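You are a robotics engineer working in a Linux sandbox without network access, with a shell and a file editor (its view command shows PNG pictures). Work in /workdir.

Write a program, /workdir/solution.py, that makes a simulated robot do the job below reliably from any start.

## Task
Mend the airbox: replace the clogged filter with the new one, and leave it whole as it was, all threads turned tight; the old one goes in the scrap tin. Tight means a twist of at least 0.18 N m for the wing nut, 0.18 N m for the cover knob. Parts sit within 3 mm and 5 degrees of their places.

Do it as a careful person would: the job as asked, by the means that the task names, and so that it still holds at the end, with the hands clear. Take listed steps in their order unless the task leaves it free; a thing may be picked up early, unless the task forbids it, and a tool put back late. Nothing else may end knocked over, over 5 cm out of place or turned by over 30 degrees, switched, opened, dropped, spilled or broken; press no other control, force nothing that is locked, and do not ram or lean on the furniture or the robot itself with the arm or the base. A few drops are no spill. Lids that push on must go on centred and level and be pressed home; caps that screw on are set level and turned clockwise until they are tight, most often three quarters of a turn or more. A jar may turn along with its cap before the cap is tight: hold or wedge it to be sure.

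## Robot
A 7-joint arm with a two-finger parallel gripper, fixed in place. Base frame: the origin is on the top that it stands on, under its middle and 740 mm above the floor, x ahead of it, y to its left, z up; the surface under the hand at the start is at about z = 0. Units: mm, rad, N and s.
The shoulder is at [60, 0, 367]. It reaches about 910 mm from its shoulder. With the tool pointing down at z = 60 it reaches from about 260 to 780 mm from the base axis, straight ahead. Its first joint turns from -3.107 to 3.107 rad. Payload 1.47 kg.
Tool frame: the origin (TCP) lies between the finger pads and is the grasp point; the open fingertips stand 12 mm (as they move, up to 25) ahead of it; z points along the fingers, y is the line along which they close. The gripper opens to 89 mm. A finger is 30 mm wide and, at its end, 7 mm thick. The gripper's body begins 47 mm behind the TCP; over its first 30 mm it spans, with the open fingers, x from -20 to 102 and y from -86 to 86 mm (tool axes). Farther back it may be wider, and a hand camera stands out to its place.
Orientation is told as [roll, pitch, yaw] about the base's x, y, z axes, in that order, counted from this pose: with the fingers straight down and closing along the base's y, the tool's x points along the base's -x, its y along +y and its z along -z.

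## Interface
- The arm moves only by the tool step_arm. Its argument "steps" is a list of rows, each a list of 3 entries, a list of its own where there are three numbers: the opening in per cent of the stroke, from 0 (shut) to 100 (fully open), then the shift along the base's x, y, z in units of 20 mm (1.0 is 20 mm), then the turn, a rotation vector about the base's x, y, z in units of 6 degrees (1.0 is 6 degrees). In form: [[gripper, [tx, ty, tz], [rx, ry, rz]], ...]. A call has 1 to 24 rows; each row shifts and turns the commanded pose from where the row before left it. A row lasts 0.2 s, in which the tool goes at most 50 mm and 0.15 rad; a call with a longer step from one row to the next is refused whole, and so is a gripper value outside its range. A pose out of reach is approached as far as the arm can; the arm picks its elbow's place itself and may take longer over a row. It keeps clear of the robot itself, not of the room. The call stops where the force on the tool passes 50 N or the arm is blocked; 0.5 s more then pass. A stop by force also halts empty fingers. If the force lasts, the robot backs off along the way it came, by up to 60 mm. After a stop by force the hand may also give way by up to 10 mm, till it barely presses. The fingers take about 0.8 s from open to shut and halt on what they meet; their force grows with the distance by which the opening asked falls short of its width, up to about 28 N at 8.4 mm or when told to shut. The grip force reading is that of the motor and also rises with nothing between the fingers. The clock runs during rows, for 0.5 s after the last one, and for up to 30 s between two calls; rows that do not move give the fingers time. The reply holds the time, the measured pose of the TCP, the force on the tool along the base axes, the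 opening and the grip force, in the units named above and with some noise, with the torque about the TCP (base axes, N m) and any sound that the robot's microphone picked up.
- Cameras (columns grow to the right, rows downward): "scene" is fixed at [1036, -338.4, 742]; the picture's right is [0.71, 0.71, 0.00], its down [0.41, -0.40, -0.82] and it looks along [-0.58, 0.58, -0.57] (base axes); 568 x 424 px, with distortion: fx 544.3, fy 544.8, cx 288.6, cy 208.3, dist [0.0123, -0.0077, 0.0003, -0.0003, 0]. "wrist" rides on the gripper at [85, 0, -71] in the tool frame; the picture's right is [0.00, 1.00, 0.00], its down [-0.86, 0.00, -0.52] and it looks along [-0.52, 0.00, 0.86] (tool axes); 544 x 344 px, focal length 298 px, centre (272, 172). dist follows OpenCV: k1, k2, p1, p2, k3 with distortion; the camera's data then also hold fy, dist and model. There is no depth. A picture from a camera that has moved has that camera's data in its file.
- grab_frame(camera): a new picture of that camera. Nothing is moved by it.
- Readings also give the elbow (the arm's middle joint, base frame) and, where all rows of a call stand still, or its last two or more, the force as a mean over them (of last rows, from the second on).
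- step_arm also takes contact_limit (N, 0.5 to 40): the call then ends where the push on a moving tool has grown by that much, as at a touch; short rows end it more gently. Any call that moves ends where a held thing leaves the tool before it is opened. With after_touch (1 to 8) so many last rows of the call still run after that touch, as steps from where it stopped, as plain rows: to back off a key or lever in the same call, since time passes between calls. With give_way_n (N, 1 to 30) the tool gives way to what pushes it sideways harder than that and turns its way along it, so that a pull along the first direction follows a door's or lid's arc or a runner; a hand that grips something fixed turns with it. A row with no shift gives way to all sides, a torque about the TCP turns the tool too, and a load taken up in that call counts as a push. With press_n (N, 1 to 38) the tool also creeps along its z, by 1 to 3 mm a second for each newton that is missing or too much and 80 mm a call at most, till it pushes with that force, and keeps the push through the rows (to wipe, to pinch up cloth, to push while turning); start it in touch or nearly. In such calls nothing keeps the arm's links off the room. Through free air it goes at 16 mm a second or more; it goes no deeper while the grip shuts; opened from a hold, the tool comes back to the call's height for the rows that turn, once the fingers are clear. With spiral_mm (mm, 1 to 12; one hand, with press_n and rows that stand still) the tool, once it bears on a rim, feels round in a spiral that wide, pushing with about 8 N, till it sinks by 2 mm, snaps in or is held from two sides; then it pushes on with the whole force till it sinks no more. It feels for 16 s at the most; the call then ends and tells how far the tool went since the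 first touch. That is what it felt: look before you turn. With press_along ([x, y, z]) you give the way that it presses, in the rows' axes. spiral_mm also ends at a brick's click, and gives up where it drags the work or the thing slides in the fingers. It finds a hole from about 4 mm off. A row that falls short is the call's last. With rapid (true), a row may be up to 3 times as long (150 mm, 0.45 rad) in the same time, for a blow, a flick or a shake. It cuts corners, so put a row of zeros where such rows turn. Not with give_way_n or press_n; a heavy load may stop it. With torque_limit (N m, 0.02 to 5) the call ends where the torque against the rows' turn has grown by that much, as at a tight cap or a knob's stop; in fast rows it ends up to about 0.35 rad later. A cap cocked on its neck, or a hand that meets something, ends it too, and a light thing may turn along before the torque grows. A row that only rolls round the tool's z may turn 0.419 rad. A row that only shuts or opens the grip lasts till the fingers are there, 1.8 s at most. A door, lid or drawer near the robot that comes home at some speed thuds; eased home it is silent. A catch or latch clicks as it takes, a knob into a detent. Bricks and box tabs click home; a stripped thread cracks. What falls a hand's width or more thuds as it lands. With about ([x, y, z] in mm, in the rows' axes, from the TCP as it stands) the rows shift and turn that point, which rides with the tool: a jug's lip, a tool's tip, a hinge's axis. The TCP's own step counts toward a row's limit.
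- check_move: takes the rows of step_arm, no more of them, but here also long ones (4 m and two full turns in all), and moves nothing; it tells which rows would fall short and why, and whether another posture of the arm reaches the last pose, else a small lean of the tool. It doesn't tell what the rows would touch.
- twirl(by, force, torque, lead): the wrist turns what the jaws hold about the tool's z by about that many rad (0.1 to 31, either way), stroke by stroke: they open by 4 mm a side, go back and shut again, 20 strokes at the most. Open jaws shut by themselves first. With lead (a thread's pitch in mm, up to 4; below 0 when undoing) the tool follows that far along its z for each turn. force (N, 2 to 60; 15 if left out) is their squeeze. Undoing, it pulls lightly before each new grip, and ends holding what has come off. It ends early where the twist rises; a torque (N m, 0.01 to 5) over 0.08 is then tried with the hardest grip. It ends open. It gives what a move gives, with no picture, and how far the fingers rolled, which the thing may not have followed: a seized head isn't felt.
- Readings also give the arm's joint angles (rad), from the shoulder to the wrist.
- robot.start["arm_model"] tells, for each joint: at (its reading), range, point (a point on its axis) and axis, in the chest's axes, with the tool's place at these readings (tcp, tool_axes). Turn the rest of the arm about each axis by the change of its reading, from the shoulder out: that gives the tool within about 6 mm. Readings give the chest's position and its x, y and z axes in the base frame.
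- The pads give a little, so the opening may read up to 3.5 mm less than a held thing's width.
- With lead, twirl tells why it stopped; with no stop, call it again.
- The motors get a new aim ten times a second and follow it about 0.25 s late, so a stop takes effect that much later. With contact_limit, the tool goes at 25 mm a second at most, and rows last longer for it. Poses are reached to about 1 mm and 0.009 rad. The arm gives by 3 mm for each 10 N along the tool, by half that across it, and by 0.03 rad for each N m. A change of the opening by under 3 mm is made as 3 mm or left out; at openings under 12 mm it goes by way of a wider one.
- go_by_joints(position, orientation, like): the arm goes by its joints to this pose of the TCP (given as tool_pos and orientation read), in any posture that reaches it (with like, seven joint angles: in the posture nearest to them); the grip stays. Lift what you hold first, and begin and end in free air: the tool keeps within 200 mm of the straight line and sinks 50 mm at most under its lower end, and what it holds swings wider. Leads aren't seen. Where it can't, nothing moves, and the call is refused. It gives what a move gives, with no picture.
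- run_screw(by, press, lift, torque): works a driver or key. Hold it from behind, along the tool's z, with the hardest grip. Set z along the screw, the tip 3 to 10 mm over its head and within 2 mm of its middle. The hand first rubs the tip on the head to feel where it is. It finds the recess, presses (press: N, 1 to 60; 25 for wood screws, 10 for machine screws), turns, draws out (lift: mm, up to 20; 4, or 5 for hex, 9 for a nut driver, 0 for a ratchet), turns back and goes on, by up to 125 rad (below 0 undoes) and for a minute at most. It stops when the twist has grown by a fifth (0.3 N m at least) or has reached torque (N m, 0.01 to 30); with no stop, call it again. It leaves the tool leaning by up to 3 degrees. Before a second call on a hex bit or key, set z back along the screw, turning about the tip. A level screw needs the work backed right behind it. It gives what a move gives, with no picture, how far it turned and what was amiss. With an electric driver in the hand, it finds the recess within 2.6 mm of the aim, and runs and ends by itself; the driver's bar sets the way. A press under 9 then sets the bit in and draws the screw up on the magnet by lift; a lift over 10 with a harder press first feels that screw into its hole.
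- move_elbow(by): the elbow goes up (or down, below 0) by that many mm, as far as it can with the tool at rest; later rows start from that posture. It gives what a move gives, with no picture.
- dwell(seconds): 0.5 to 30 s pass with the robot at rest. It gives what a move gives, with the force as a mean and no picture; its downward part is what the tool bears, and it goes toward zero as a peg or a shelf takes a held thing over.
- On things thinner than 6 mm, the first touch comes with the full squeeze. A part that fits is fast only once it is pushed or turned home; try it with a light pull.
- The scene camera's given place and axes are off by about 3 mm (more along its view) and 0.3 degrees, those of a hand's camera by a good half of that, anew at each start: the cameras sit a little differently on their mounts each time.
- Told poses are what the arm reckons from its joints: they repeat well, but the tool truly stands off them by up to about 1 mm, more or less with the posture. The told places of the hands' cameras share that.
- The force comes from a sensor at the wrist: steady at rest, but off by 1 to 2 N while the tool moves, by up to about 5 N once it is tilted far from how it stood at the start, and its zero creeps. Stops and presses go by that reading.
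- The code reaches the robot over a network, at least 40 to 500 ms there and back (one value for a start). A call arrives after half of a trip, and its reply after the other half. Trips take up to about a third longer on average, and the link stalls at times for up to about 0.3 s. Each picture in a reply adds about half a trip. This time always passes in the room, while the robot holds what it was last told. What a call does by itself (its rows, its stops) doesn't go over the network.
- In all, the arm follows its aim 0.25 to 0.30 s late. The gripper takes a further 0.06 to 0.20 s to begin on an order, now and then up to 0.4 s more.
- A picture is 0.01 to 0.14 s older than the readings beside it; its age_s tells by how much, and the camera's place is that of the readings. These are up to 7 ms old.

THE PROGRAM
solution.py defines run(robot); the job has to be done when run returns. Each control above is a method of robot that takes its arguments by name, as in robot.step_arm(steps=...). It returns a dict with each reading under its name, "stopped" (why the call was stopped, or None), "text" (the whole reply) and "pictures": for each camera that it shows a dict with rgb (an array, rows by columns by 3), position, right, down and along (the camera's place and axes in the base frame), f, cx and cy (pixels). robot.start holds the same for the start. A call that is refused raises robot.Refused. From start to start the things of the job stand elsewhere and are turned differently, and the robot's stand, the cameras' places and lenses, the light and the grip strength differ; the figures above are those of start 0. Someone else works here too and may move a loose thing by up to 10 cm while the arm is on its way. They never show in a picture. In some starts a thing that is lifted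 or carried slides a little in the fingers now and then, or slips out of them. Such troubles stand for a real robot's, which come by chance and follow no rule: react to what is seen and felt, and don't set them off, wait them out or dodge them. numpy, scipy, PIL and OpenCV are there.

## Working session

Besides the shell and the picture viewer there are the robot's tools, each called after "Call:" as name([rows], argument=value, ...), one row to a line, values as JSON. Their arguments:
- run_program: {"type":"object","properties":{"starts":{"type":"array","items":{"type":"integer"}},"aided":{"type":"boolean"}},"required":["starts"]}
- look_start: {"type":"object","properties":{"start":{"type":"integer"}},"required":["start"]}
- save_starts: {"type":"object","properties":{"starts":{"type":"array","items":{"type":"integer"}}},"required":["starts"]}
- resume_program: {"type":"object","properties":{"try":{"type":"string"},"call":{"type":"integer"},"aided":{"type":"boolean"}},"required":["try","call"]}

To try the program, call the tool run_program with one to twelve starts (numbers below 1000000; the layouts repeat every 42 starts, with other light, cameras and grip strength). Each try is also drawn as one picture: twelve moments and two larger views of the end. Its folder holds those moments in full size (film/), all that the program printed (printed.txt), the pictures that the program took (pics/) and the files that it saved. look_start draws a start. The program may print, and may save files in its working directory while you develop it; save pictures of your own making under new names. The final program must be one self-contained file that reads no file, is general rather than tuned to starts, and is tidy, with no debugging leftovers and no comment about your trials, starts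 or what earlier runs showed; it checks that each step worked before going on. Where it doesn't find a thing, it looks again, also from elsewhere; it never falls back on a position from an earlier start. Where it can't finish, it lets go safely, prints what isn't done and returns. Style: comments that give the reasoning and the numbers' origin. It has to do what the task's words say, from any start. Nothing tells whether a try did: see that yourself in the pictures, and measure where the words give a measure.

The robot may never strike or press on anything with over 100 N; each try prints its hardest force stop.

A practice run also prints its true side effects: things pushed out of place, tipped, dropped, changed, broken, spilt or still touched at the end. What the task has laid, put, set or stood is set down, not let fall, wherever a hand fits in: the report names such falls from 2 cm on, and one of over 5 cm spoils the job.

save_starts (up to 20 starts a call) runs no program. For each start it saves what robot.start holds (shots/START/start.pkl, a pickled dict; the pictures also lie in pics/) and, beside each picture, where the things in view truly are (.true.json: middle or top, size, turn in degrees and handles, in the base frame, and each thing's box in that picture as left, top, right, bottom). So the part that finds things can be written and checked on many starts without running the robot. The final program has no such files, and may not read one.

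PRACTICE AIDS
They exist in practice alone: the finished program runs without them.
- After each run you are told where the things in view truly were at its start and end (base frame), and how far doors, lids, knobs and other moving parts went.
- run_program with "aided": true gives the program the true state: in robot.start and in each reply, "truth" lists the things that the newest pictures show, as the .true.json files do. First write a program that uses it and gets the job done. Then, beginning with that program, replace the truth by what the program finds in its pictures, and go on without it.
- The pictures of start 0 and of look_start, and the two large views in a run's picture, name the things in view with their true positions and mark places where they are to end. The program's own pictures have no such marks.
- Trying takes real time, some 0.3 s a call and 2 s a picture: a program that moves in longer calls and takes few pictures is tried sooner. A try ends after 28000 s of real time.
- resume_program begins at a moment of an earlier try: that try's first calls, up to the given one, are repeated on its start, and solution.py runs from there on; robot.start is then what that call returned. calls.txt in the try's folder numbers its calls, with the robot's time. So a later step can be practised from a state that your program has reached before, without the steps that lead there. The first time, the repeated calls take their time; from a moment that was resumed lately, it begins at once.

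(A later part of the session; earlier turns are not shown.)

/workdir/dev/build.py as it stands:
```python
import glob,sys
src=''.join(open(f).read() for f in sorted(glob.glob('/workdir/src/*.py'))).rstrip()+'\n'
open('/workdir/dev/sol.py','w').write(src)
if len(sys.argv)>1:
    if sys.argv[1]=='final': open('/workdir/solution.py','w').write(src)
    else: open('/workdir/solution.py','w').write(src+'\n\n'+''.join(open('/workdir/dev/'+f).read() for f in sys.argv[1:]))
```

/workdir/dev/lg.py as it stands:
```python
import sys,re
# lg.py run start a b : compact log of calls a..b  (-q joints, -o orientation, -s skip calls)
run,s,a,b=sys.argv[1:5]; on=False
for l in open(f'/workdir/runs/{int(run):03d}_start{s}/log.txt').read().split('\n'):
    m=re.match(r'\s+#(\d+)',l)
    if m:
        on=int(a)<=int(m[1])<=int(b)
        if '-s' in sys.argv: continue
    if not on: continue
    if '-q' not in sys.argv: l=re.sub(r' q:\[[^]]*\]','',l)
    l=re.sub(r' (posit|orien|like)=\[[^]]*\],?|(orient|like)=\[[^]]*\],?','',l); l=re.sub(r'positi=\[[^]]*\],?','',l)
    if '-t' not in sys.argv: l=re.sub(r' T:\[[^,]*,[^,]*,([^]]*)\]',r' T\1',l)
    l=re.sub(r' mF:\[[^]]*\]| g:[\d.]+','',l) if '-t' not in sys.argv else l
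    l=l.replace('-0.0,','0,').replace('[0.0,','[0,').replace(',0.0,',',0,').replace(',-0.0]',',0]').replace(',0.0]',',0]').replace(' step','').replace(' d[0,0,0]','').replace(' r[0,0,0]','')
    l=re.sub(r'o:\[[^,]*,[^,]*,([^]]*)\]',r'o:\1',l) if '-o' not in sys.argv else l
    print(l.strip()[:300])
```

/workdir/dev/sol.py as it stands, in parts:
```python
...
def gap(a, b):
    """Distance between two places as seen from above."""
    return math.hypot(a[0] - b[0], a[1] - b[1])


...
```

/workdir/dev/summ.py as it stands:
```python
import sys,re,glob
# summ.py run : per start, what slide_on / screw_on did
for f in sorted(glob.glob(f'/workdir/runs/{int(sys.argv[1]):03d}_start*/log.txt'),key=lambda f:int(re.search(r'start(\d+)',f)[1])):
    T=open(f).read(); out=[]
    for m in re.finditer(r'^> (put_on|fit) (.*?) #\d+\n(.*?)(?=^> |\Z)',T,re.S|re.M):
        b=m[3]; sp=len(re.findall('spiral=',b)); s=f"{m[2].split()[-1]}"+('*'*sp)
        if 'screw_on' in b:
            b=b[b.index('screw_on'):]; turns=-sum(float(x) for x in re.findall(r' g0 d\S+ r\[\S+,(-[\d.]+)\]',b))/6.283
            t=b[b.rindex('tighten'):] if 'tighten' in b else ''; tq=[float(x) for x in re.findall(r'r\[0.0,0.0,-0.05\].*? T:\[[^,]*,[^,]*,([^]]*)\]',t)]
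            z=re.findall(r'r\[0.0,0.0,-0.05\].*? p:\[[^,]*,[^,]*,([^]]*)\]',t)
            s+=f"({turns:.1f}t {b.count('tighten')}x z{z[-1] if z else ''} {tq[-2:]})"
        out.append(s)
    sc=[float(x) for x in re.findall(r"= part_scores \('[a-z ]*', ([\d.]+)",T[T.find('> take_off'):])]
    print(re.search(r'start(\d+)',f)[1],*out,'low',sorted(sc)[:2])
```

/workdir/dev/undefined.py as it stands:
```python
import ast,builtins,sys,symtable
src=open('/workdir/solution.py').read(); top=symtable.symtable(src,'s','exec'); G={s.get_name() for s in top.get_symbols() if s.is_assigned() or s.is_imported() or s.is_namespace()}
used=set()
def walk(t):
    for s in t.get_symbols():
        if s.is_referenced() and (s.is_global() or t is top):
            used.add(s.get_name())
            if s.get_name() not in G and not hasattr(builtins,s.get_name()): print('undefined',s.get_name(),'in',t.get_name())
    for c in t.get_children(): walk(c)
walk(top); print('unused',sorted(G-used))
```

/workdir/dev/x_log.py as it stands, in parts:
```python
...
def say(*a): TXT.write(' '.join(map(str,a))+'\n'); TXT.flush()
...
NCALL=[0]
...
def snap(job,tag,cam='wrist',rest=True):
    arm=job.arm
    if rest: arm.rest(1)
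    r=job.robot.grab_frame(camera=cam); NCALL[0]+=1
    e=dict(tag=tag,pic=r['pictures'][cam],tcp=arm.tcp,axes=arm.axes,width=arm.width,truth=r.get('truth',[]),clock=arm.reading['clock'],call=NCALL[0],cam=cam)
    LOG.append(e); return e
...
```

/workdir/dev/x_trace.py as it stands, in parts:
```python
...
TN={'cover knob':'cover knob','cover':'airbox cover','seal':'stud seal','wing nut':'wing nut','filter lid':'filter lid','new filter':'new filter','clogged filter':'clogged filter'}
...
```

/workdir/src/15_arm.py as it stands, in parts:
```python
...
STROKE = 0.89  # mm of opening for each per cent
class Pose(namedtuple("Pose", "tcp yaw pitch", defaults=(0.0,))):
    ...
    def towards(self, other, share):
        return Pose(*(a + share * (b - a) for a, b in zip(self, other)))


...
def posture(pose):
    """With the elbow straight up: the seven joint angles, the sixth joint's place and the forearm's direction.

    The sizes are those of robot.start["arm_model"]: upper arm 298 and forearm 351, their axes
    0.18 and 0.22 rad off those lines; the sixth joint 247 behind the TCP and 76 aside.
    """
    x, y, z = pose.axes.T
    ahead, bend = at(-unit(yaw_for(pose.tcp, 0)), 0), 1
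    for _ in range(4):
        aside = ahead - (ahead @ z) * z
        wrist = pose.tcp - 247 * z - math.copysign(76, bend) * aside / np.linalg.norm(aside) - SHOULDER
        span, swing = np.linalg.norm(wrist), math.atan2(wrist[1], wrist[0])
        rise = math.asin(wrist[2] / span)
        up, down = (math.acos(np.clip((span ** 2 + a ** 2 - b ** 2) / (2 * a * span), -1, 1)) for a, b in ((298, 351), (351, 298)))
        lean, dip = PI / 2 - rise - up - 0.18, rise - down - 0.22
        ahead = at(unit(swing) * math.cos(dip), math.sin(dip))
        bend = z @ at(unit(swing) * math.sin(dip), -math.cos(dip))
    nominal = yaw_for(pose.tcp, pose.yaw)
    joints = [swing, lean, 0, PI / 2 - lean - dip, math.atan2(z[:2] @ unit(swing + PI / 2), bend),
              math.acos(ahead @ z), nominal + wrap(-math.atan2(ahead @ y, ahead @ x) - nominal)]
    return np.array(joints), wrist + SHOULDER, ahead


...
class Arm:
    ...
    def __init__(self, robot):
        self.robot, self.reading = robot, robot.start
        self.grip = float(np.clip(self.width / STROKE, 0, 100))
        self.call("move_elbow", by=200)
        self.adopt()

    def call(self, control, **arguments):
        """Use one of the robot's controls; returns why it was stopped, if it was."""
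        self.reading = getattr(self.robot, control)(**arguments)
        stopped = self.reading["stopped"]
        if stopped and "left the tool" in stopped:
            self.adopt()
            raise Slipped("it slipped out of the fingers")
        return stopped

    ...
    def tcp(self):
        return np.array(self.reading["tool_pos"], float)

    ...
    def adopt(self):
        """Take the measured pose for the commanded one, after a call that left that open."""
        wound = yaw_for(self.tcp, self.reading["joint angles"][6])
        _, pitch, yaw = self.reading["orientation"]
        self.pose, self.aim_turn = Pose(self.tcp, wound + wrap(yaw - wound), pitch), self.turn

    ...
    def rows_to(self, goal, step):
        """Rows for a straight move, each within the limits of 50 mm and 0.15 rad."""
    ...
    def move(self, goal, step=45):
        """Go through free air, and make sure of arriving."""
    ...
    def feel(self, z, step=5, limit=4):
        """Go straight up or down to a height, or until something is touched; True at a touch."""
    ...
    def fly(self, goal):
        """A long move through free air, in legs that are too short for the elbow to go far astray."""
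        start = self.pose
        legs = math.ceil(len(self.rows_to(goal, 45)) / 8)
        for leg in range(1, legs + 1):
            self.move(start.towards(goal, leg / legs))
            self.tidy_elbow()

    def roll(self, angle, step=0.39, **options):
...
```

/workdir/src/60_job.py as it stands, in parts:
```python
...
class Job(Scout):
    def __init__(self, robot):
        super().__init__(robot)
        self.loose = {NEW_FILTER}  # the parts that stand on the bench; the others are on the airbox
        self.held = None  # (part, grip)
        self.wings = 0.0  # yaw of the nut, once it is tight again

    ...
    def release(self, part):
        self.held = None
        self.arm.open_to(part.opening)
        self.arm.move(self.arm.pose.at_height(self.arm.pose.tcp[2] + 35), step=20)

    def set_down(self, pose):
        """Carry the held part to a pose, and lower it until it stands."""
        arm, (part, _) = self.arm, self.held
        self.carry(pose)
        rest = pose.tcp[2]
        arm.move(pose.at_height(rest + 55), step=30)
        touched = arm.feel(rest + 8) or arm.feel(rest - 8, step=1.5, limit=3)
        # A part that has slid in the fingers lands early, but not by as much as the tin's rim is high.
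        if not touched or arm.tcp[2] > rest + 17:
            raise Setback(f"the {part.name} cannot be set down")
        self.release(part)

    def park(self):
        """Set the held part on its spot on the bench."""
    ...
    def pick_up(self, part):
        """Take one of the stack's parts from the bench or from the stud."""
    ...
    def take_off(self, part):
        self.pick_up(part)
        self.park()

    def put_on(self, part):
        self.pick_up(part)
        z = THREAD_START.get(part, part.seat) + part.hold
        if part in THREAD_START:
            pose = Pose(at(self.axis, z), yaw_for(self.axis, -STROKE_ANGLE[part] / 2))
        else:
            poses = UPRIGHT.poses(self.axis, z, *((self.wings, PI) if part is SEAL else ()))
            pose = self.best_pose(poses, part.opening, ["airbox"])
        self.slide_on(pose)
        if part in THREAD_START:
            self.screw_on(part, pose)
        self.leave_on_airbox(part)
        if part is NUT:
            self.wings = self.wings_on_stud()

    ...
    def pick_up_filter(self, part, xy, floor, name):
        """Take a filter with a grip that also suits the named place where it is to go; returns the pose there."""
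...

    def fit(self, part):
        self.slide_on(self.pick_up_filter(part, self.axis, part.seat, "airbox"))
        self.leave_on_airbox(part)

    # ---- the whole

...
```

```bash
cd /workdir && grep -n "^>\|PRINT" runs/027_start11/log.txt | tail -22; python3 dev/lg.py 27 11 395 470 -o | tail -50
```

```text
398:>> slide_on #335
406:> put_on wing nut #342
407:>> pick_up wing nut #342
408:>>> sight wing nut #342
429:>> slide_on #359
436:>> screw_on wing nut #365
498:>>> tighten #426
518:> put_on seal #443
519:>> pick_up seal #443
520:>>> sight seal #443
536:>> slide_on #456
544:> put_on cover #463
545:>> pick_up cover #463
546:>>> sight cover #463
562:>> slide_on #476
574:PRINT Trying again with the cover: the cover does not go on.
575:> park #487
576:>> set_down #487
578:PRINT Giving up: the cover catches on something. Not done: put on the cover, put on the cover knob.
579:> withdraw #488
580:>> park #488
581:>>> set_down #488
#433 844 n2 g60 d[0,0,35.0]  p:[378.9,240.3,191.7] o:[0.002,0,-2.234] F:[0.1,0.3,0.2] T-0.02 w:52.7
#434 845 n2 g60 d[0,0,47.9]  p:[378.7,240.1,240.2] o:[0.002,0,-2.234] F:[0,0,0.9] T-0.01 w:52.7
#435 846 n1 g60 d[-0.1,0.1,-0.1] r[0,0,-0.12]  p:[378.9,240.1,239.3] o:[0.002,-0.002,-2.353] F:[0.4,0,0.4] T-0.01 w:52.7
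#436 848 go_b   p:[379.0,240.1,239.4] o:[0.002,-0.001,-2.351] F:[0.2,-0.1,0.2] T-0.01 w:52.7
#437 849 n1 g100  p:[379.0,240.1,239.5] o:[0.002,0,-2.351] T-0.01 w:88.7
#438 850 n1 g100 d[-0.4,0.3,-26.9] r[0,0,-0.01]  p:[378.3,239.5,212.2] o:[0.002,-0.003,-2.36] F:[0.3,-0.2,0.4] T-0.01 w:88.7
#439 851 n1 g100  p:[378.4,239.6,212.6] o:[0.002,0,-2.359] T-0.02 w:88.7
PIC 24 put_on/wings_on_stud new filter:[381, 240, 89]y-29t0 filter lid:[381, 240, 116]y0t0 airbox cover:[340, 40, 51]y0t0 wing nut:[380, 240, 137]y76t0 cover knob:[519, -40, 10]y-179t0
= wing_scores (0.36, 76)
#441 854 n5 g100 r[0,0,-1.57]  p:[378.8,240.0,212.7] o:[0,-0.002,2.353] F:[0,-0.2,0.6] T-0.01 w:88.7
#442 855 n1 g100  p:[378.6,240.0,212.5] o:[0,-0.004,2.355] T-0.01 w:88.7
PIC 25 put_on/wings_on_stud new filter:[381, 240, 89]y-29t0 filter lid:[381, 240, 116]y0t0 airbox cover:[340, 40, 51]y0t0 wing nut:[380, 240, 137]y76t0 cover knob:[519, -40, 10]y-179t0
= wing_scores (0.84, 74)
> put_on seal #443
>> pick_up seal #443
>>> sight seal #443
#444 856 n1 g100 d[0,0,27.6]  p:[378.3,240.1,240.0] o:[0,-0.002,2.355] F:[0.2,-0.1,0.1] T-0.01 w:88.7
#445 859 n7 g100 d[230.2,-199.7,0]  p:[608.5,41.1,239.8] o:[0,0.002,2.356] F:[0,0,0.2] T-0.01 w:88.7
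#446 860 n1 g100  p:[608.5,41.2,239.8] o:[0,0,2.356] T-0.01 w:88.7
#447 861 n1 g100  p:[608.5,41.2,239.8] o:[0,0,2.356] T-0.01 w:88.7
PIC 26 pick_up/sight/search_part/viewpoints/look_at new filter:[381, 240, 89]y-29t0 filter lid:[381, 240, 116]y0t0 stud seal:[610, 39, 6]y-1t0 airbox cover:[340, 40, 51]y0t0 cover knob:[519, -40, 10]y-179t0 clogged filter:[608, 210, 27]y-2t0
= part_scores ('seal', 1.0, [609.0, 40.0])
#449 865 n7 g100 d[0,-0.2,0.1] r[0,0,0.79]  p:[609.0,41.2,240.3] o:[0,0.002,-3.14] F:[0.1,0,0.3] T-0.01 w:88.7
#450 867 n1 g38  p:[608.6,40.9,240.0] o:[-0.002,0.002,-3.14] T-0.01 w:34.4
#451 869 n7 g38 d[-0.1,-0.2,-180.6]  p:[609.6,41.0,59.7] o:[-0.002,0.002,-3.14] F:[0.7,0.2,0.5] T-0.02 w:34.4
#452 870 n1 g38  p:[608.7,41.0,59.9] o:[-0.002,0.002,-3.14] T-0.01 w:34.4
PIC 27 put_on/pick_up/grasp new filter:[381, 240, 89]y-29t0 stud seal:[610, 39, 6]y-1t0 airbox cover:[340, 40, 51]y0t0 cover knob:[519, -40, 10]y-179t0 clogged filter:[608, 210, 27]y-2t0
= part_scores ('seal', 1.0, [610.0, 39.0])
#454 872 n1 g38 d[0.3,0.1,-0.1]  p:[608.7,41.0,59.9] o:[-0.002,0.002,-3.14] F:[0.2,0,0.4] T-0.01 w:34.4
#455 874 n7 g38 d[0,0,-32.1] contac=4 p:[609.0,41.0,26.8] o:[-0.002,0.002,-3.141] F:[0.1,0,0.6] T-0.01 w:34.4
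#456 876 n1 g0  p:[609.0,41.0,27.0] o:[-0.002,0.002,-3.14] T-0.01 w:12.4
>> slide_on #456
#457 878 n7 g0 d[0,0,197.5]  p:[608.9,40.4,224.3] o:[0,0.002,-3.14] F:[0.2,0.1,0.4] T-0.02 w:12.1
#458 880 n6 g0 d[-115.2,99.9,0] r[0,0,0.66]  p:[493.4,140.1,224.1] o:[-0.002,-0.002,-2.482] F:[0.2,-0.4,0.4] T-0.01 w:12.1
#459 882 n6 g0 d[-115.1,100.0,0.2] r[0,0,0.66]  p:[378.5,240.8,224.6] o:[-0.004,-0.005,-1.817] F:[0.2,0.1,0.3] T-0.01 w:12.1
#460 885 n18 g0 d[0,0,-52.2] contac=4 p:[379.2,240.4,204.4] o:[-0.003,-0.005,-1.821] F:[0.4,-0.3,0.8] T0.0 w:12.1 stopped in row 9:TOUCH
#461 892 n2 g0 press_=8,spiral=4,press_=[0, 0, -1] p:[378.5,239.2,165.9] o:[-0.003,0,-1.819] T-0.01 w:14.9 the tool went since the first touch:[-0.7,-1.4,-38.4] stopped in row 2:it sank and bears again,or is held from two sides; the commanded pose is now the measured one
#462 894 n1 g38  p:[378.6,239.4,165.9] o:[-0.003,0.002,-1.819] T-0.02 w:33.5
#463 895 n2 g38 d[0,0,35.0]  p:[378.4,239.3,200.7] o:[-0.003,0.002,-1.819] F:[0.2,-0.1,0.1] T-0.01 w:33.5
> put_on cover #463
>> pick_up cover #463
>>> sight cover #463
#464 896 n1 g38 d[0,0,39.2]  p:[378.1,239.1,240.4] o:[-0.002,0.002,-1.819] F:[0.1,-0.3,0.2] T-0.01 w:33.5
#465 898 n5 g38 d[-1.7,-193.2,-0.1] r[0,0,-0.01]  p:[377.0,46.2,240.4] o:[0,0,-1.834] F:[0.6,0.1,0.2] T-0.01 w:33.5
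#466 900 n1 g100  p:[377.2,46.3,240.4] o:[0,-0.002,-1.833] T-0.01 w:88.7
#467 901 n1 g100  p:[377.2,46.3,240.4] o:[0,-0.002,-1.833] T-0.01 w:88.7
PIC 28 pick_up/sight/search_part/viewpoints/look_at new filter:[381, 240, 89]y-29t0 airbox cover:[340, 40, 51]y0t0 cover knob:[519, -40, 10]y-179t0
= part_scores ('cover', 0.51, [339.0, 40.0])
#469 903 n5 g100 d[-38.2,-5.6,-0.1] r[0,0,-0.52]  p:[339.0,41.1,240.7] o:[0.003,-0.002,-2.358] F:[0.2,-0.1,0.2] T-0.01 w:88.7
#470 904 n1 g67  p:[339.1,41.1,240.7] o:[0.002,-0.002,-2.356] T-0.01 w:60.1
```

```bash
cd /workdir && grep -h -B1 -A0 "PRINT Trying" runs/02[0-7]_start*/log.txt | cut -c1-260 | head -40; grep -l "left the tool" runs/02*/log.txt; ls runs/027_start29
```

```text
  #127 211 step n5 g0 d[0.1,0.1,-142.2] r[-0.0,-0.0,-0.0]  p:[470.2,538.2,83.1] o:[0.0,0.0,-1.831] F:[-0.1,-0.1,0.0] T:[0.02,-0.02,-0.01] w:14.9 g:27.9 q:[1.026,1.045,-0.171,1.168,0.185,0.944,-0.48]
PRINT Trying again with the seal: it slipped out of the fingers.
--
  #273 451 step n2 g51 d[0.0,0.0,35.0] r[0.0,0.0,0.0]  p:[148.8,470.1,157.7] o:[-0.004,0.438,-0.604] F:[-0.2,-0.1,0.7] T:[-0.02,-0.09,-0.03] w:45.1 g:0.1 q:[1.316,0.276,-0.051,2.276,0.81,0.616,-1.95]
PRINT Trying again with the clogged filter: the clogged filter was missed.
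--
   = part_scores ('clogged filter', 0.13, [148.0, 559.0])
PRINT Trying again with the clogged filter: the clogged filter was not found.
--
>> slide_on #553
PRINT Trying again with the cover: it slipped out of the fingers.
--
   = part_scores ('filter lid', 1.0, [141.0, -608.0])
PRINT Trying again with the filter lid: the filter lid has been moved.
--
  #488 839 step n4 g0 d[0.0,0.0,0.0] r[0.0,0.0,1.55]  p:[50.5,-412.9,225.0] o:[0.0,0.002,-2.119] F:[0.2,0.0,0.0] T:[0.0,0.04,0.02] w:31.3 g:1.5 q:[-1.318,-0.038,-0.276,2.4,-0.012,0.778,-2.608]
PRINT Trying again with the cover knob: it slipped out of the fingers.
--
  #293 578 step n2 g0 d[0.0,0.0,0.9] r[-0.02,0.02,-0.01] contac=4 p:[400.8,280.2,115.9] o:[0.012,-0.536,-0.705] F:[0.2,-0.3,0.0] T:[0.11,0.06,0.04] w:27.3 g:27.6 q:[0.885,0.356,-0.016,2.309,-0.916,0.691,-0.785] stopped in row 2:TOUCH
PRINT Trying again with the new filter: the new filter does not go on.
--
  #487 952 step n2 g0 d[0.0,0.0,-5.9] r[0.01,0.0,0.0] contac=4 p:[378.3,239.8,193.5] o:[0.007,0.028,-2.374] F:[0.9,0.6,0.6] T:[-0.08,0.12,-0.04] w:5.3 g:27.7 q:[0.588,-0.028,0.059,2.51,-0.003,0.632,-0.119] stopped in row 2:TOUCH
PRINT Trying again with the cover: the cover does not go on.
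--
  #89 156 step n5 g0 d[-0.1,-0.5,-141.1] r[0.0,0.0,0.0]  p:[372.8,-383.1,83.6] o:[0.0,0.0,-1.833] F:[-0.3,-0.3,-0.3] T:[0.05,-0.08,0.02] w:34.3 g:27.7 q:[-0.876,0.513,-0.009,2.14,0.01,0.489,-2.204]
PRINT Trying again with the cover knob: it slipped out of the fingers.
--
  #146 250 step n8 g0 d[119.7,-300.5,0.1] r[-0.0,-0.0,-0.49]  p:[523.0,-363.6,224.8] o:[0.001,0.0,1.049] F:[-0.7,-0.3,-0.4] T:[0.06,-0.1,0.03] w:14.8 g:28.0 q:[-0.473,0.508,-0.23,1.667,0.134,0.983,1.342]
PRINT Trying again with the seal: it slipped out of the fingers.
--
  #86 155 step n6 g0 d[84.9,-130.0,0.0] r[0.0,0.0,-0.65]  p:[466.4,109.8,224.7] o:[0.0,0.0,-0.651] F:[-0.1,0.1,-0.2] T:[-0.02,-0.06,0.01] w:34.4 g:27.9 q:[0.159,-0.012,0.105,2.374,0.003,0.78,-2.229]
PRINT Trying again with the cover knob: it slipped out of the fingers.
--
   = part_scores ('cover knob', 0.12, [438.0, 197.0])
PRINT Trying again with the cover knob: the cover knob was not found.
--
  #173 264 step n2 g58 d[0.0,0.0,35.0] r[0.0,0.0,0.0]  p:[380.6,239.8,231.2] o:[0.002,0.0,1.045] F:[-0.1,0.2,0.1] T:[-0.01,-0.03,0.02] w:51.6 g:0.1 q:[0.515,-0.089,0.127,2.438,0.017,0.792,2.724]
PRINT Trying again with the cover knob: the cover knob was missed.
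--
   = part_scores ('cover knob', 0.0, [41.0, -250.0])
runs/021_start2/log.txt
calls.txt
film
film.png
log.pkl
log.txt
pics
printed.txt
solution.py
```

```bash
cd /workdir && python3 dev/lg.py 27 11 470 490 -o -t| cut -c1-420; echo; python3 dev/lg.py 27 29 78 100 -t | cut -c1-300
```

```text
#470 904 n1 g67  p:[339.1,41.1,240.7] o:[0.002,-0.002,-2.356] mF:[0.25,-0.13,0.34] T:[0.03,0.07,-0.01] w:60.1 g:0.1
#471 906 n4 g67 d[-0.1,-0.2,-91.6]  p:[338.9,40.6,148.0] o:[0,-0.004,-2.356] F:[0.1,0,0.2] T:[-0.01,0.02,-0.01] w:60.1 g:0.1
#472 907 n1 g67  p:[339.1,40.7,148.6] o:[0.001,-0.002,-2.356] mF:[0.19,-0.08,0.21] T:[-0.01,0.02,-0.01] w:60.1 g:0.0
PIC 29 put_on/pick_up/grasp new filter:[381, 240, 89]y-29t0 airbox cover:[340, 40, 51]y0t0 cover knob:[519, -40, 10]y-179t0
= part_scores ('cover', 0.74, [340.0, 41.0])
#474 909 n1 g67 d[0,0.7,0.2]  p:[339.0,42.1,148.9] o:[0.001,-0.002,-2.354] F:[0.2,-0.3,0.3] T:[0.03,0.03,-0.01] w:60.1 g:0.0
#475 911 n7 g67 d[0,0,-32.1] contac=4 p:[339.0,42.0,116.8] o:[0.001,-0.002,-2.354] F:[0.3,0.1,0.2] T:[-0.01,0.05,-0.01] w:60.1 g:0.1
#476 913 n1 g0  p:[339.3,41.9,117.0] o:[0.002,0,-2.356] mF:[-0.09,0.3,1.21] T:[-0.13,-0.04,-0.02] w:38.4 g:28.4
>> slide_on #476
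#477 915 n7 g0 d[0,0,197.5]  p:[338.9,41.9,314.4] o:[-0.002,0,-2.358] F:[0.4,0,-0.8] T:[-0.01,0.06,-0.01] w:38.4 g:27.8
#478 918 n5 g0 d[39.8,198.9,0]  p:[379.7,239.9,314.2] o:[0,0,-2.358] F:[0.4,0.3,-1.0] T:[-0.04,0.06,-0.01] w:38.4 g:27.9
#479 920 go_b   p:[379.6,240.1,314.4] o:[0.002,0.003,-2.357] F:[0.4,0.3,-0.8] T:[-0.06,0.06,-0.01] w:38.4 g:28.0
#480 926 n24 g0 d[0,0,-70.8] contac=4 p:[379.8,240.2,244.7] o:[0,0.003,-2.357] F:[0.4,-0.1,-0.8] T:[0.01,0.07,-0.01] w:38.4 g:28.1
#481 930 n19 g0 d[0,0,-56.0] contac=4 p:[379.8,240.1,189.4] o:[0,0.003,-2.357] F:[0.1,0.1,-0.9] T:[-0.02,0.03,0] w:38.4 g:27.6
#482 932 n8 g0 d[0,0,-10.8] contac=3 p:[380.1,240.2,188.3] o:[0,0.002,-2.357] F:[0.2,0.4,0.1] T:[-0.06,0.13,-0.03] w:38.4 g:27.9 stopped in row 4:TOUCH
#483 939 n2 g0 press_=8,spiral=4,press_=[0, 0, -1] p:[378.5,240.2,188.7] o:[-0.006,0.023,-2.354] mF:[-0.52,-0.13,6.87] T:[0.04,0.05,-0.01] w:38.4 g:27.6 the tool went since the first touch:[-2.0,-0.4,0.3] stopped in row 2:it sank and bears again,or is held from two sides; the commanded pose is now t
#484 940 n1 g0 d[0,0,-1.1] contac=4 p:[378.4,240.4,188.7] o:[-0.006,0.023,-2.354] F:[0.1,-0.6,3.3] T:[0.12,0.28,0.02] w:38.4 g:27.1
#485 942 n6 g0 d[0,0,-9.0] contac=3 p:[378.5,240.4,188.7] o:[-0.007,0.023,-2.353] F:[-0.1,0,1.2] T:[-0.04,0.07,-0.01] w:38.4 g:27.0 stopped in row 3:TOUCH
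#486 951 n2 g0 press_=8,spiral=4,press_=[0, 0, -1] p:[378.3,239.8,193.5] o:[0.007,0.028,-2.374] mF:[1.77,0.4,7.33] T:[-0.06,0.04,-0.04] w:5.3 g:28.1 the tool went since the first touch:[-0.3,-0.7,4.9] stopped in row 2:it sank and bears again,or is held from two sides; the commanded pose is now the m
#487 952 n2 g0 d[0,0,-5.9] r[0.01,0,0] contac=4 p:[378.3,239.8,193.5] o:[0.007,0.028,-2.374] F:[0.9,0.6,0.6] T:[-0.08,0.12,-0.04] w:5.3 g:27.7 stopped in row 2:TOUCH
PRINT Trying again with the cover: the cover does not go on.
> park #487
>> set_down #487
#488 954 n24 g0 d[0,0,115.8] contac=15 p:[378.3,239.8,193.5] o:[0.007,0.028,-2.372] F:[1.4,1.1,-2.4] T:[-0.07,0.07,-0.02] w:5.3 g:27.6 stopped in row 3:TOUCH
PRINT Giving up: the cover catches on something. Not done: put on the cover, put on the cover knob.
> withdraw #488
>> park #488
>>> set_down #488
#489 955 n24 g0 d[0,0,115.8] contac=15 p:[378.3,239.7,193.5] o:[0.007,0.03,-2.372] F:[0.9,0.6,-2.5] T:[-0.05,0.07,-0.01] w:5.3 g:28.2 stopped in row 3:TOUCH
#490 956 n16 g0 d[0,0,-76.9] contac=4 p:[378.3,239.7,193.5] o:[0.007,0.03,-2.372] F:[-0.3,-0.1,0.3] T:[-0.04,0.07,-0.01] w:5.3 g:27.9 stopped in row 2:TOUCH

#78 138 n6 g0 d[0,0,9.0] contac=7 p:[380.6,239.7,202.6] o:0.002 F:[-0.9,-0.6,-0.5] T:[0.01,0.02,0.03] w:34.4 g:28.4 stopped in row 4:TOUCH
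#79 139 n1 g58  p:[381.0,239.9,202.8] o:0.002 mF:[-0.24,-0.15,-0.06] T:[0.01,-0.05,0.01] w:52.4 g:0.0
#80 143 n14 g58 r[0,0,-5.24]  p:[381.3,240.3,202.1] o:1.042 F:[-0.1,-0.1,0.2] T:[0.03,-0.02,0.01] w:52.4 g:0.0
#81 144 n1 g58 d[0,0.1,-0.3]  p:[381.2,240.4,202.0] o:1.047 F:[0.1,0.1,0] T:[0,0,0] w:52.4 g:0.1
#82 145 n1 g0  p:[381.0,240.5,202.1] o:1.047 mF:[-0.28,0.02,0.34] T:[-0.01,-0.04,-0.01] w:34.4 g:27.9
#83 149 n14 g0 r[0,0,5.24]  p:[381.2,240.0,202.4] o:0.003 F:[0,-0.3,0.1] T:[-0.02,-0.06,0.01] w:34.4 g:27.5
#84 151 n6 g0 d[0,0,9.0] contac=7 p:[381.1,240.1,211.8] o:0.002 F:[-0.3,-0.1,0] T:[0.03,-0.05,0.01] w:34.4 g:28.1
>> park #84
>>> set_down #84
#85 152 n3 g0 d[0,0,13.8] contac=15 p:[381.2,240.1,225.6] o:0.002 F:[-0.2,0.1,-0.1] T:[-0.01,-0.04,0.01] w:34.4 g:28.2
#86 155 n6 g0 d[84.9,-130.0,0] r[0,0,-0.65]  p:[466.4,109.8,224.7] o:-0.651 F:[-0.1,0.1,-0.2] T:[-0.02,-0.06,0.01] w:34.4 g:27.9
PRINT Trying again with the cover knob: it slipped out of the fingers.
> after_slip cover knob #86
#87 158 n1 g58  p:[551.2,-20.6,225.4] o:-1.311 mF:[-0.14,0.16,0.1] T:[-0.01,-0.05,0.01] w:51.6 g:0.0 heard:thud,thud
> take_off cover knob #87
>> pick_up cover knob #87
>>> sight cover knob #87
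#88 160 n1 g58 d[0,0,14.6]  p:[550.9,-20.2,240.4] o:-1.309 F:[-0.1,0.2,0.1] T:[-0.03,-0.02,0.01] w:51.6 g:0.1
#89 161 n1 g58 d[0.1,-0.1,-0.1]  p:[551.0,-20.4,240.2] o:-1.311 F:[0,-0.1,0.2] T:[0.03,-0.02,0.01] w:51.6 g:0.0
#90 162 n1 g100  p:[551.0,-20.4,240.1] o:-1.311 mF:[-0.14,0.03,0.15] T:[0.01,-0.03,0.02] w:88.4 g:0.1
#91 163 n1 g100  p:[551.0,-20.4,240.2] o:-1.311 mF:[-0.16,0.03,0.16] T:[-0.01,-0.03,0.01] w:88.4 g:0.0
PIC 9 pick_up/sight/search_part/viewpoints/look_at new filter:[189, 331, 23]y-27t0 airbox cover:[380, 240, 117]y0t0 cover knob:[562, -270, -730]y148t0
= part_scores ('cover knob', 0.0, [361.0, -210.0])
#93 165 n2 g100 d[0,0,59.9]  p:[551.5,-20.6,300.5] o:-1.309 F:[-0.1,0.2,0.4] T:[-0.02,-0.02,0] w:88.4 g:0.1
#94 167 n4 g100 d[-0.1,0,-0.1] r[0,0,0.48]  p:[551.5,-20.7,300.0] o:-0.827 F:[0.1,0.1,0] T:[-0.01,0.01,0] w:88.4 g:0.1
#95 168 n1 g100  p:[551.5,-20.6,300.1] o:-0.829 F:[0.1,0,0.1] T:[0,0.01,0] w:88.4 g:0.0
#96 169 n1 g100  p:[551.5,-20.6,300.0] o:-0.829 mF:[-0.04,0.08,0.07] T:[0,-0.02,0] w:88.4 g:0.0
PIC 10 pick_up/sight/search_part/viewpoints/look_round new filter:[189, 331, 23]y-27t0 airbox cover:[380, 240, 117]y0t0 cover knob:[562, -270, -730]y148t0
#98 171 n5 g100 r[0,0,-1.57]  p:[551.6,-20.4,299.7] o:-2.405 F:[-0.3,0.1,-0.1] T:[-0.01,-0.05,0.01] w:88.4 g:0.1
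#99 172 n1 g100  p:[551.3,-20.5,299.7] o:-2.398 mF:[-0.13,0.06,0.3] T:[-0.02,-0.01,0.01] w:88.4 g:0.0
PIC 11 pick_up/sight/search_part/viewpoints/look_round new filter:[189, 331, 23]y-27t0 airbox cover:[380, 240, 117]y0t0 cover knob:[562, -270, -730]y148t0
```

```bash
cd /workdir && for r in runs/02[0-7]_start*; do grep -n -A2 -B2 "slipped out\|left the tool" $r/log.txt 2>/dev/null | sed -e 's/ q:\[[^]]*\]//' | cut -c1-250 | sed "s|^|$(basename $r) |"; done | grep -v "^.*PIC" | head -60
```

```text
021_start2 105-   TRUTH lifted cover airbox cover [480.0, 240.0, 242.0] yaw 0.0 tilt 0 in tool [0.6, 0.3, 65.5]
021_start2 106-> park cover #107
021_start2 107:  #108 158 step n5 g0 d[-30.2,-210.0,0.0] r[0.0,0.0,-0.26]  p:[450.5,32.4,307.3] o:[0.003,0.002,-0.515] F:[0.0,-0.3,-0.1] T:[0.03,0.0,0.01] w:0.0 g:20.8 heard:thud stopped in row 5:the held thing left the tool; the commanded pose is now the measu
021_start2 108-Traceback (most recent call last):
021_start2 109-  File "solution.py", line 889, in run
021_start2 --
021_start2 123-    ~~~~~~~~^^^^^^^^^^^^^^^^^^^
021_start2 124-  File "solution.py", line 198, in move
021_start2 125:    raise Slipped() if "left the tool" in stopped else Trouble(f"the arm was stopped: {stopped}")
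021_start2 126-<run_path>.Slipped
021_start2 127-
024_start7 154-  #126 209 step n7 g0 d[299.9,30.0,0.0] r[0.0,0.0,-0.44]  p:[470.0,538.1,224.0] o:[-0.002,0.002,-1.831] F:[0.0,-0.2,-0.6] T:[0.04,-0.02,-0.02] w:14.9 g:28.6
024_start7 155-  #127 211 step n5 g0 d[0.1,0.1,-142.2] r[-0.0,-0.0,-0.0]  p:[470.2,538.2,83.1] o:[0.0,0.0,-1.831] F:[-0.1,-0.1,0.0] T:[0.02,-0.02,-0.01] w:14.9 g:27.9
024_start7 156:PRINT Trying again with the seal: it slipped out of the fingers.
024_start7 157-> after_slip seal #127
024_start7 158-  #128 215 step n1 g38 d[0.0,0.0,0.0] r[0.0,0.0,0.0]  p:[469.9,538.4,47.2] o:[0.0,0.0,-1.831] mF:[0.32,-0.22,0.2] T:[0.03,0.05,-0.01] w:34.0 g:0.1
024_start7 --
024_start7 667-  #553 854 step n1 g0 d[0.0,0.0,0.0] r[0.0,0.0,0.0]  p:[272.0,338.7,116.9] o:[-0.005,-0.001,2.096] mF:[0.02,-0.06,0.85] T:[-0.02,0.04,0.0] w:38.3 g:28.2
024_start7 668->> slide_on #553
024_start7 669:PRINT Trying again with the cover: it slipped out of the fingers.
024_start7 670-> after_slip cover #553
024_start7 671-  #554 858 step n1 g67 d[0.0,0.0,0.0] r[0.0,0.0,0.0]  p:[271.8,338.8,268.7] o:[-0.005,-0.002,2.098] mF:[-0.15,0.0,0.41] T:[-0.01,-0.03,-0.01] w:59.9 g:0.1
027_start1 577-  #487 837 step n7 g0 d[0.0,0.0,197.5] r[0.0,0.0,0.0]  p:[50.5,-412.4,224.3] o:[-0.002,0.0,2.618] F:[0.3,0.1,-0.3] T:[-0.01,0.06,0.02] w:33.3 g:28.0
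027_start1 578-  #488 839 step n4 g0 d[0.0,0.0,0.0] r[0.0,0.0,1.55]  p:[50.5,-412.9,225.0] o:[0.0,0.002,-2.119] F:[0.2,0.0,0.0] T:[0.0,0.04,0.02] w:31.3 g:1.5
027_start1 579:PRINT Trying again with the cover knob: it slipped out of the fingers.
027_start1 580-> after_slip cover knob #488
027_start1 581-  #489 841 step n1 g58 d[0.0,0.0,0.0] r[0.0,0.0,0.0]  p:[58.0,-419.2,224.8] o:[0.0,0.001,-2.103] mF:[0.09,0.21,0.17] T:[-0.02,0.03,0.01] w:51.7 g:0.0
027_start27 106-  #88 154 go_b  positi=[372.5, -382.6, 224.1],orient=[0.002, 0.0, -1.835],like=[-0.8855166672237577, 0.20484161935844464, 0.0, 2.096357716683608, 0.0, 0.8403933175477407, -2.194513606219505] p:[372.9,-382.1,223.6] o:[0.003,-0.002,-1.833] F:[-0.2,
027_start27 107-  #89 156 step n5 g0 d[-0.1,-0.5,-141.1] r[0.0,0.0,0.0]  p:[372.8,-383.1,83.6] o:[0.0,0.0,-1.833] F:[-0.3,-0.3,-0.3] T:[0.05,-0.08,0.02] w:34.3 g:27.7
027_start27 108:PRINT Trying again with the cover knob: it slipped out of the fingers.
027_start27 109-> after_slip cover knob #89
027_start27 110-  #90 159 step n1 g58 d[0.0,0.0,0.0] r[0.0,0.0,0.0]  p:[372.7,-382.9,64.2] o:[0.0,0.002,-1.832] mF:[-0.5,-0.42,-0.2] T:[0.07,-0.07,0.02] w:52.0 g:0.1
027_start27 --
027_start27 182-  #145 247 go_b  positi=[403.0, -62.3, 225.0],orient=[0.002, 0.0, 1.532],like=[-0.18071342178611738, -0.2509950001838713, 0.0, 2.6214266217951634, 0.0, 0.7711610319785012, 1.4298727120761447] p:[403.1,-62.1,224.9] o:[0.003,0.0,1.534] F:[-0.4,-0.4
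027_start27 183-  #146 250 step n8 g0 d[119.7,-300.5,0.1] r[-0.0,-0.0,-0.49]  p:[523.0,-363.6,224.8] o:[0.001,0.0,1.049] F:[-0.7,-0.3,-0.4] T:[0.06,-0.1,0.03] w:14.8 g:28.0
027_start27 184:PRINT Trying again with the seal: it slipped out of the fingers.
027_start27 185-> after_slip seal #146
027_start27 186-  #147 253 step n1 g38 d[0.0,0.0,0.0] r[0.0,0.0,0.0]  p:[523.1,-362.0,81.7] o:[0.0,0.0,1.049] mF:[-0.48,-0.24,-0.33] T:[0.0,-0.07,0.02] w:34.0 g:0.1
027_start29 103-  #85 152 step n3 g0 d[0.0,0.0,13.8] r[0.0,0.0,0.0] contac=15 p:[381.2,240.1,225.6] o:[0.002,0.0,0.002] F:[-0.2,0.1,-0.1] T:[-0.01,-0.04,0.01] w:34.4 g:28.2
027_start29 104-  #86 155 step n6 g0 d[84.9,-130.0,0.0] r[0.0,0.0,-0.65]  p:[466.4,109.8,224.7] o:[0.0,0.0,-0.651] F:[-0.1,0.1,-0.2] T:[-0.02,-0.06,0.01] w:34.4 g:27.9
027_start29 105:PRINT Trying again with the cover knob: it slipped out of the fingers.
027_start29 106-> after_slip cover knob #86
027_start29 107-  #87 158 step n1 g58 d[0.0,0.0,0.0] r[0.0,0.0,0.0]  p:[551.2,-20.6,225.4] o:[-0.002,0.001,-1.311] mF:[-0.14,0.16,0.1] T:[-0.01,-0.05,0.01] w:51.6 g:0.0 heard:thud,thud
```

```bash
cd /workdir && python3 dev/summ.py 27; n=$(grep "put_on cover #" runs/027_start12/log.txt | sed 's/.*#//'); python3 dev/lg.py 27 12 $((n+12)) $((n+27)) -o -t | cut -c1-330; python3 dev/lg.py 27 1 488 510 -s | cut -c1-300
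```

```text
1 filter lid lid* nut*(6.6t 1x z156.8 [0.47, 0.59]) seal* cover* knob knob(6.7t 1x z196.0 [0.22, 0.38]) low [0.0, 0.01]
2 filter* lid nut(6.5t 1x z156.8 [0.38, 0.44]) seal* cover knob(6.7t 1x z196.3 [0.33, 0.39]) low [0.69, 0.92]
6 filter lid nut(6.5t 1x z156.9 [0.38, 0.45]) seal* cover knob(6.7t 1x z195.8 [0.3, 0.37]) low [0.56, 0.89]
10 filter lid nut(6.5t 1x z157.3 [0.41, 0.45]) seal* cover knob*(6.7t 1x z196.1 [0.33, 0.34]) low [0.8, 1.0]
11 filter** filter lid nut*(6.5t 1x z156.6 [0.29, 0.39]) seal* cover** low [0.51, 0.74]
12 filter lid nut*(6.6t 1x z157.2 [0.49, 0.55]) seal* cover** knob*(6.7t 1x z196.7 [0.39, 0.38]) low [0.58, 0.73]
15 filter lid nut(6.5t 1x z157.7 [0.27, 0.41]) seal* cover knob(6.8t 1x z196.1 [0.29, 0.43]) low [0.66, 0.8]
20 filter low [1.0, 1.0]
21 filter low [1.0, 1.0]
25 filter lid nut(6.5t 1x z157.8 [0.4, 0.46]) seal* cover knob(6.7t 1x z196.5 [0.41, 0.38]) low [0.81, 0.88]
27 filter low [0.88, 1.0]
29 low [0.0, 0.0]
#451 757 n1 g67 d[0.3,0.1,0]  p:[509.2,30.6,148.9] o:[0.002,-0.002,1.571] F:[0,0,-0.1] T:[0,-0.01,0] w:60.1 g:0.0
#452 759 n7 g67 d[0,0,-32.1] contac=4 p:[509.4,30.7,116.6] o:[0.002,-0.002,1.571] F:[0.1,-0.2,-0.4] T:[0.05,0.01,0] w:60.1 g:0.1
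#453 761 n1 g0  p:[509.4,30.7,116.7] o:[0.002,-0.002,1.571] mF:[0.18,-0.23,0.28] T:[0.04,-0.1,0] w:38.4 g:27.7
>> slide_on #453
#454 763 n7 g0 d[0,0,197.5]  p:[508.7,30.6,314.1] o:[0.002,-0.002,1.571] F:[-0.1,-0.1,-1.9] T:[0.03,-0.02,-0.01] w:38.4 g:27.8
#455 765 n6 g0 d[-130.0,210.1,0]  p:[378.9,241.0,313.7] o:[-0.002,0,1.569] F:[0.1,0.3,-1.4] T:[-0.02,0.01,-0.01] w:38.4 g:27.7
#456 766 go_b   p:[379.0,240.9,313.6] o:[-0.002,0,1.571] F:[0.3,-0.1,-1.4] T:[0.04,0.03,0] w:38.4 g:28.6
#457 772 n24 g0 d[0,0,-70.3] contac=4 p:[378.6,240.6,244.2] o:[-0.002,0,1.571] F:[0.1,0.2,-1.5] T:[-0.01,0.01,-0.01] w:38.4 g:27.8
#458 776 n19 g0 d[0,0,-55.7] contac=4 p:[379.2,240.8,188.6] o:[-0.002,0,1.571] F:[0,0.1,-1.4] T:[0,0,-0.01] w:38.4 g:27.4
#459 778 n6 g0 d[0,0,-9.0] contac=3 p:[379.6,241.2,186.7] o:[-0.002,-0.002,1.571] F:[0.4,0.2,-0.5] T:[0,0.02,-0.01] w:38.4 g:27.6 stopped in row 4:TOUCH
#460 795 n2 g0 press_=8,spiral=4,press_=[0, 0, -1] p:[378.7,240.8,184.7] o:[-0.023,0.003,1.531] mF:[0.7,0.56,6.11] T:[-0.09,-0.15,0.01] w:38.8 g:28.0 the tool went since the first touch:[-1.1,-0.2,-1.7]
#461 796 n2 g0 d[0,0,2.9] r[0,0.02,0] contac=4 p:[378.7,240.6,184.7] o:[-0.023,0,1.534] F:[1.1,0.4,0.9] T:[0.04,0.13,-0.02] w:38.4 g:27.9 stopped in row 2:TOUCH
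#462 813 n2 g0 press_=8,spiral=4,press_=[0, 0, -1] p:[379.4,239.9,183.0] o:[-0.042,-0.012,1.522] mF:[0.81,-0.04,6.05] T:[0.06,0.38,0.08] w:38.8 g:28.1 the tool went since the first touch:[0.6,-0.8,-1.9]
#463 815 n1 g67  p:[379.2,239.8,182.9] o:[-0.042,-0.012,1.522] mF:[0.07,0.17,-0.08] T:[-0.03,0.03,-0.01] w:60.3 g:0.1
#464 817 n3 g67 d[0,0,35.0] r[0,0.04,0]  p:[378.3,238.4,214.2] o:[0.002,-0.007,1.522] F:[0.2,0,-0.3] T:[0,0.02,-0.02] w:60.3 g:0.1
#465 818 n2 g67  p:[378.2,238.5,213.8] o:[0.004,-0.005,1.524] mF:[-0.08,0.09,-0.4] T:[0,0.04,-0.01] w:60.3 g:0.0
#466 819 n1 g67 d[1.2,1.4,4.2] r[0.01,0,0]  p:[379.5,239.5,218.4] o:[-0.004,-0.012,1.515] F:[-0.1,-0.3,-0.4] T:[0.05,-0.02,-0.01] w:60.3 g:0.1
> put_on cover knob #466
>> pick_up cover knob #466
>>> sight cover knob #466
PRINT Trying again with the cover knob: it slipped out of the fingers.
> after_slip cover knob #488
> put_on cover knob #489
>> pick_up cover knob #489
>>> sight cover knob #489
PIC 32 pick_up/sight/search_part/viewpoints/look_at new filter:[290, -630, 89]y-4t0 airbox cover:[290, -631, 117]y-120t0 cover knob:[200, -306, 10]y-129t0 clogged filter:[203, -789, 27]y-142t0
= part_scores ('cover knob', 0.0, [-132.0, -609.0])
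PIC 33 pick_up/sight/search_part/viewpoints/look_round new filter:[290, -630, 89]y-4t0 airbox cover:[290, -631, 117]y-120t0 cover knob:[200, -306, 10]y-129t0 clogged filter:[203, -789, 27]y-142t0
PIC 34 pick_up/sight/search_part/viewpoints/look_round new filter:[290, -630, 89]y-4t0 airbox cover:[290, -631, 117]y-120t0 cover knob:[200, -306, 10]y-129t0
PIC 35 pick_up/sight/search_part/viewpoints/look_round new filter:[290, -630, 89]y-4t0 airbox cover:[290, -631, 117]y-120t0 cover knob:[200, -306, 10]y-129t0
PIC 36 pick_up/sight/search_part/viewpoints/look_round new filter:[290, -630, 89]y-4t0 airbox cover:[290, -631, 117]y-120t0 cover knob:[200, -306, 10]y-129t0 clogged filter:[203, -789, 27]y-142t0
= part_scores ('cover knob', 0.01, [234.0, -563.0])
= part_scores ('cover knob', 1.0, [199.0, -308.0])
= part_scores ('cover knob', 0.68, [200.0, -307.0])
= part_scores ('cover knob', 1.0, [199.0, -308.0])
```

```bash
cd /workdir && python3 - <<'E'
import re
def sub(f,a,b,n=1):
    t=open(f).read(); assert t.count(a)>=1,(f,a); open(f,'w').write(t.replace(a,b) if n==0 else t.replace(a,b,n))
f='src/15_arm.py'
sub(f,'''        self.grip = float(np.clip(self.width / STROKE, 0, 100))
''','''        self.grip = float(np.clip(self.width / STROKE, 0, 100))
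        self.held = None  # (part, grip)
''')
sub(f,'''        if stopped and "left the tool" in stopped:
            self.adopt()
''','''        # Calls that press do not tell of a loss, but the fingers then close on the stud or on nothing.
        if "left the tool" in (stopped or "") or (self.held and self.width < self.held[0].width / 2):
            self.held = None
            self.adopt()
''')
sub(f,'''        up, down = (math.acos(np.clip((span ** 2 + a ** 2 - b ** 2) / (2 * a * span), -1, 1)) for a, b in ((298, 351), (351, 298)))
''','''        up, down = (math.acos(np.clip((span ** 2 + a ** 2 - b ** 2) / (2 * a * span), -1, 1))
                    for a, b in ((298, 351), (351, 298)))
''')
sub(f,'''        start = self.pose
        legs = math.ceil(len(self.rows_to(goal, 45)) / 8)
        for leg in range(1, legs + 1):
            self.move(start.towards(goal, leg / legs))
''','''        start = self.pose
        legs = math.ceil(len(self.rows_to(goal, 45)) / 8)
        for leg in range(1, legs + 1):
            # A held part goes at 0.1 m/s, so that it is not thrown if it slips.
            self.move(start.towards(goal, leg / legs), step=20 if self.held else 45)
''')
f='src/60_job.py'
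sub(f,'''        self.held = None  # (part, grip)
''','')
sub(f,'self.held','self.arm.held',0)
sub(f,'''        self.arm.held = part, grip''','''        arm.held = part, grip''')
sub(f,'''        place, self.arm.held = self.arm.tcp[:2], None
''','''        place = self.arm.tcp[:2]
''')
sub(f,'''        touched = arm.feel(rest + 8) or arm.feel(rest - 8, step=1.5, limit=3)
''','''        touched = arm.feel(rest + 8) or arm.feel(rest - 18, step=1.5, limit=3)
''')
sub(f,'''    def put_on(self, part):
        self.pick_up(part)
''','''    def put_on(self, part):
        # Only a grip taken on the bench tells, by the hand's height, whether the part is home.
        if part not in self.loose:
            self.take_off(part)
        self.pick_up(part)
''')
sub(f,'''    def fit(self, part):
''','''    def fit(self, part):
        if part not in self.loose:
            self.pick_up_filter(part, self.room.blocks[part.name].xy, 0, part.name)
            self.park()
''')
sub(f,'''        if self.arm.held:
            with suppress(Setback, Trouble):
                self.park()
        if self.arm.held:
            with suppress(Slipped):
                arm.feel(self.arm.held[0].hold)
            self.release(self.arm.held[0])
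''','''        if arm.held:
            with suppress(Setback, Trouble):
                self.park()
        if arm.held:
            part, _ = arm.held
            with suppress(Slipped):
                arm.feel(part.hold)
            self.release(part)
''')
E
cat >> dev/x_trace.py <<'E'
_as=Job.after_slip
def _after(self,part):
    arm=self.arm; p=arm.tcp; heard=arm.reading['text'].count('thud')
    _as(self,part); self.robot.dwell(seconds=2); NCALL[0]+=1
    e=snap(self,'slip','scene',False); e2=snap(self,'slip','wrist',False)
    t=[x for x in e['truth']+e2['truth'] if x['name']==TN[part.name]]
    say('DROP',part.name,'hand',p.round().tolist(),'fall',round(p[2]-part.hold),'r',round(gap(p,self.axis)),'->',*([np.round(t[0]['centre']).tolist(),'tilt',t[0]['tilt'],'moved',round(gap(p,t[0]['centre']))] if t else ['unseen']),f'#{NCALL[0]}')
Job.after_slip=_after
E
grep -n "arm.held" src/60_job.py; python3 dev/build.py x_log.py x_trace.py && python3 dev/undefined.py
```

```text
59:        arm.held = part, grip
68:        arm, (part, _) = self.arm, self.arm.held
79:        self.arm.held = None
85:        arm, (part, _) = self.arm, self.arm.held
97:        part, grip = self.arm.held
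115:        raise Setback(f"the {self.arm.held[0].name} does not go on")
233:        self.set_down(pose._replace(tcp=pose.tcp - at(5 * self.arm.held[1].side * unit(pose.yaw + PI / 2), 0)))
266:                if self.arm.held:
288:        if arm.held:
291:        if arm.held:
292:            part, _ = arm.held
unused ['STK']
```

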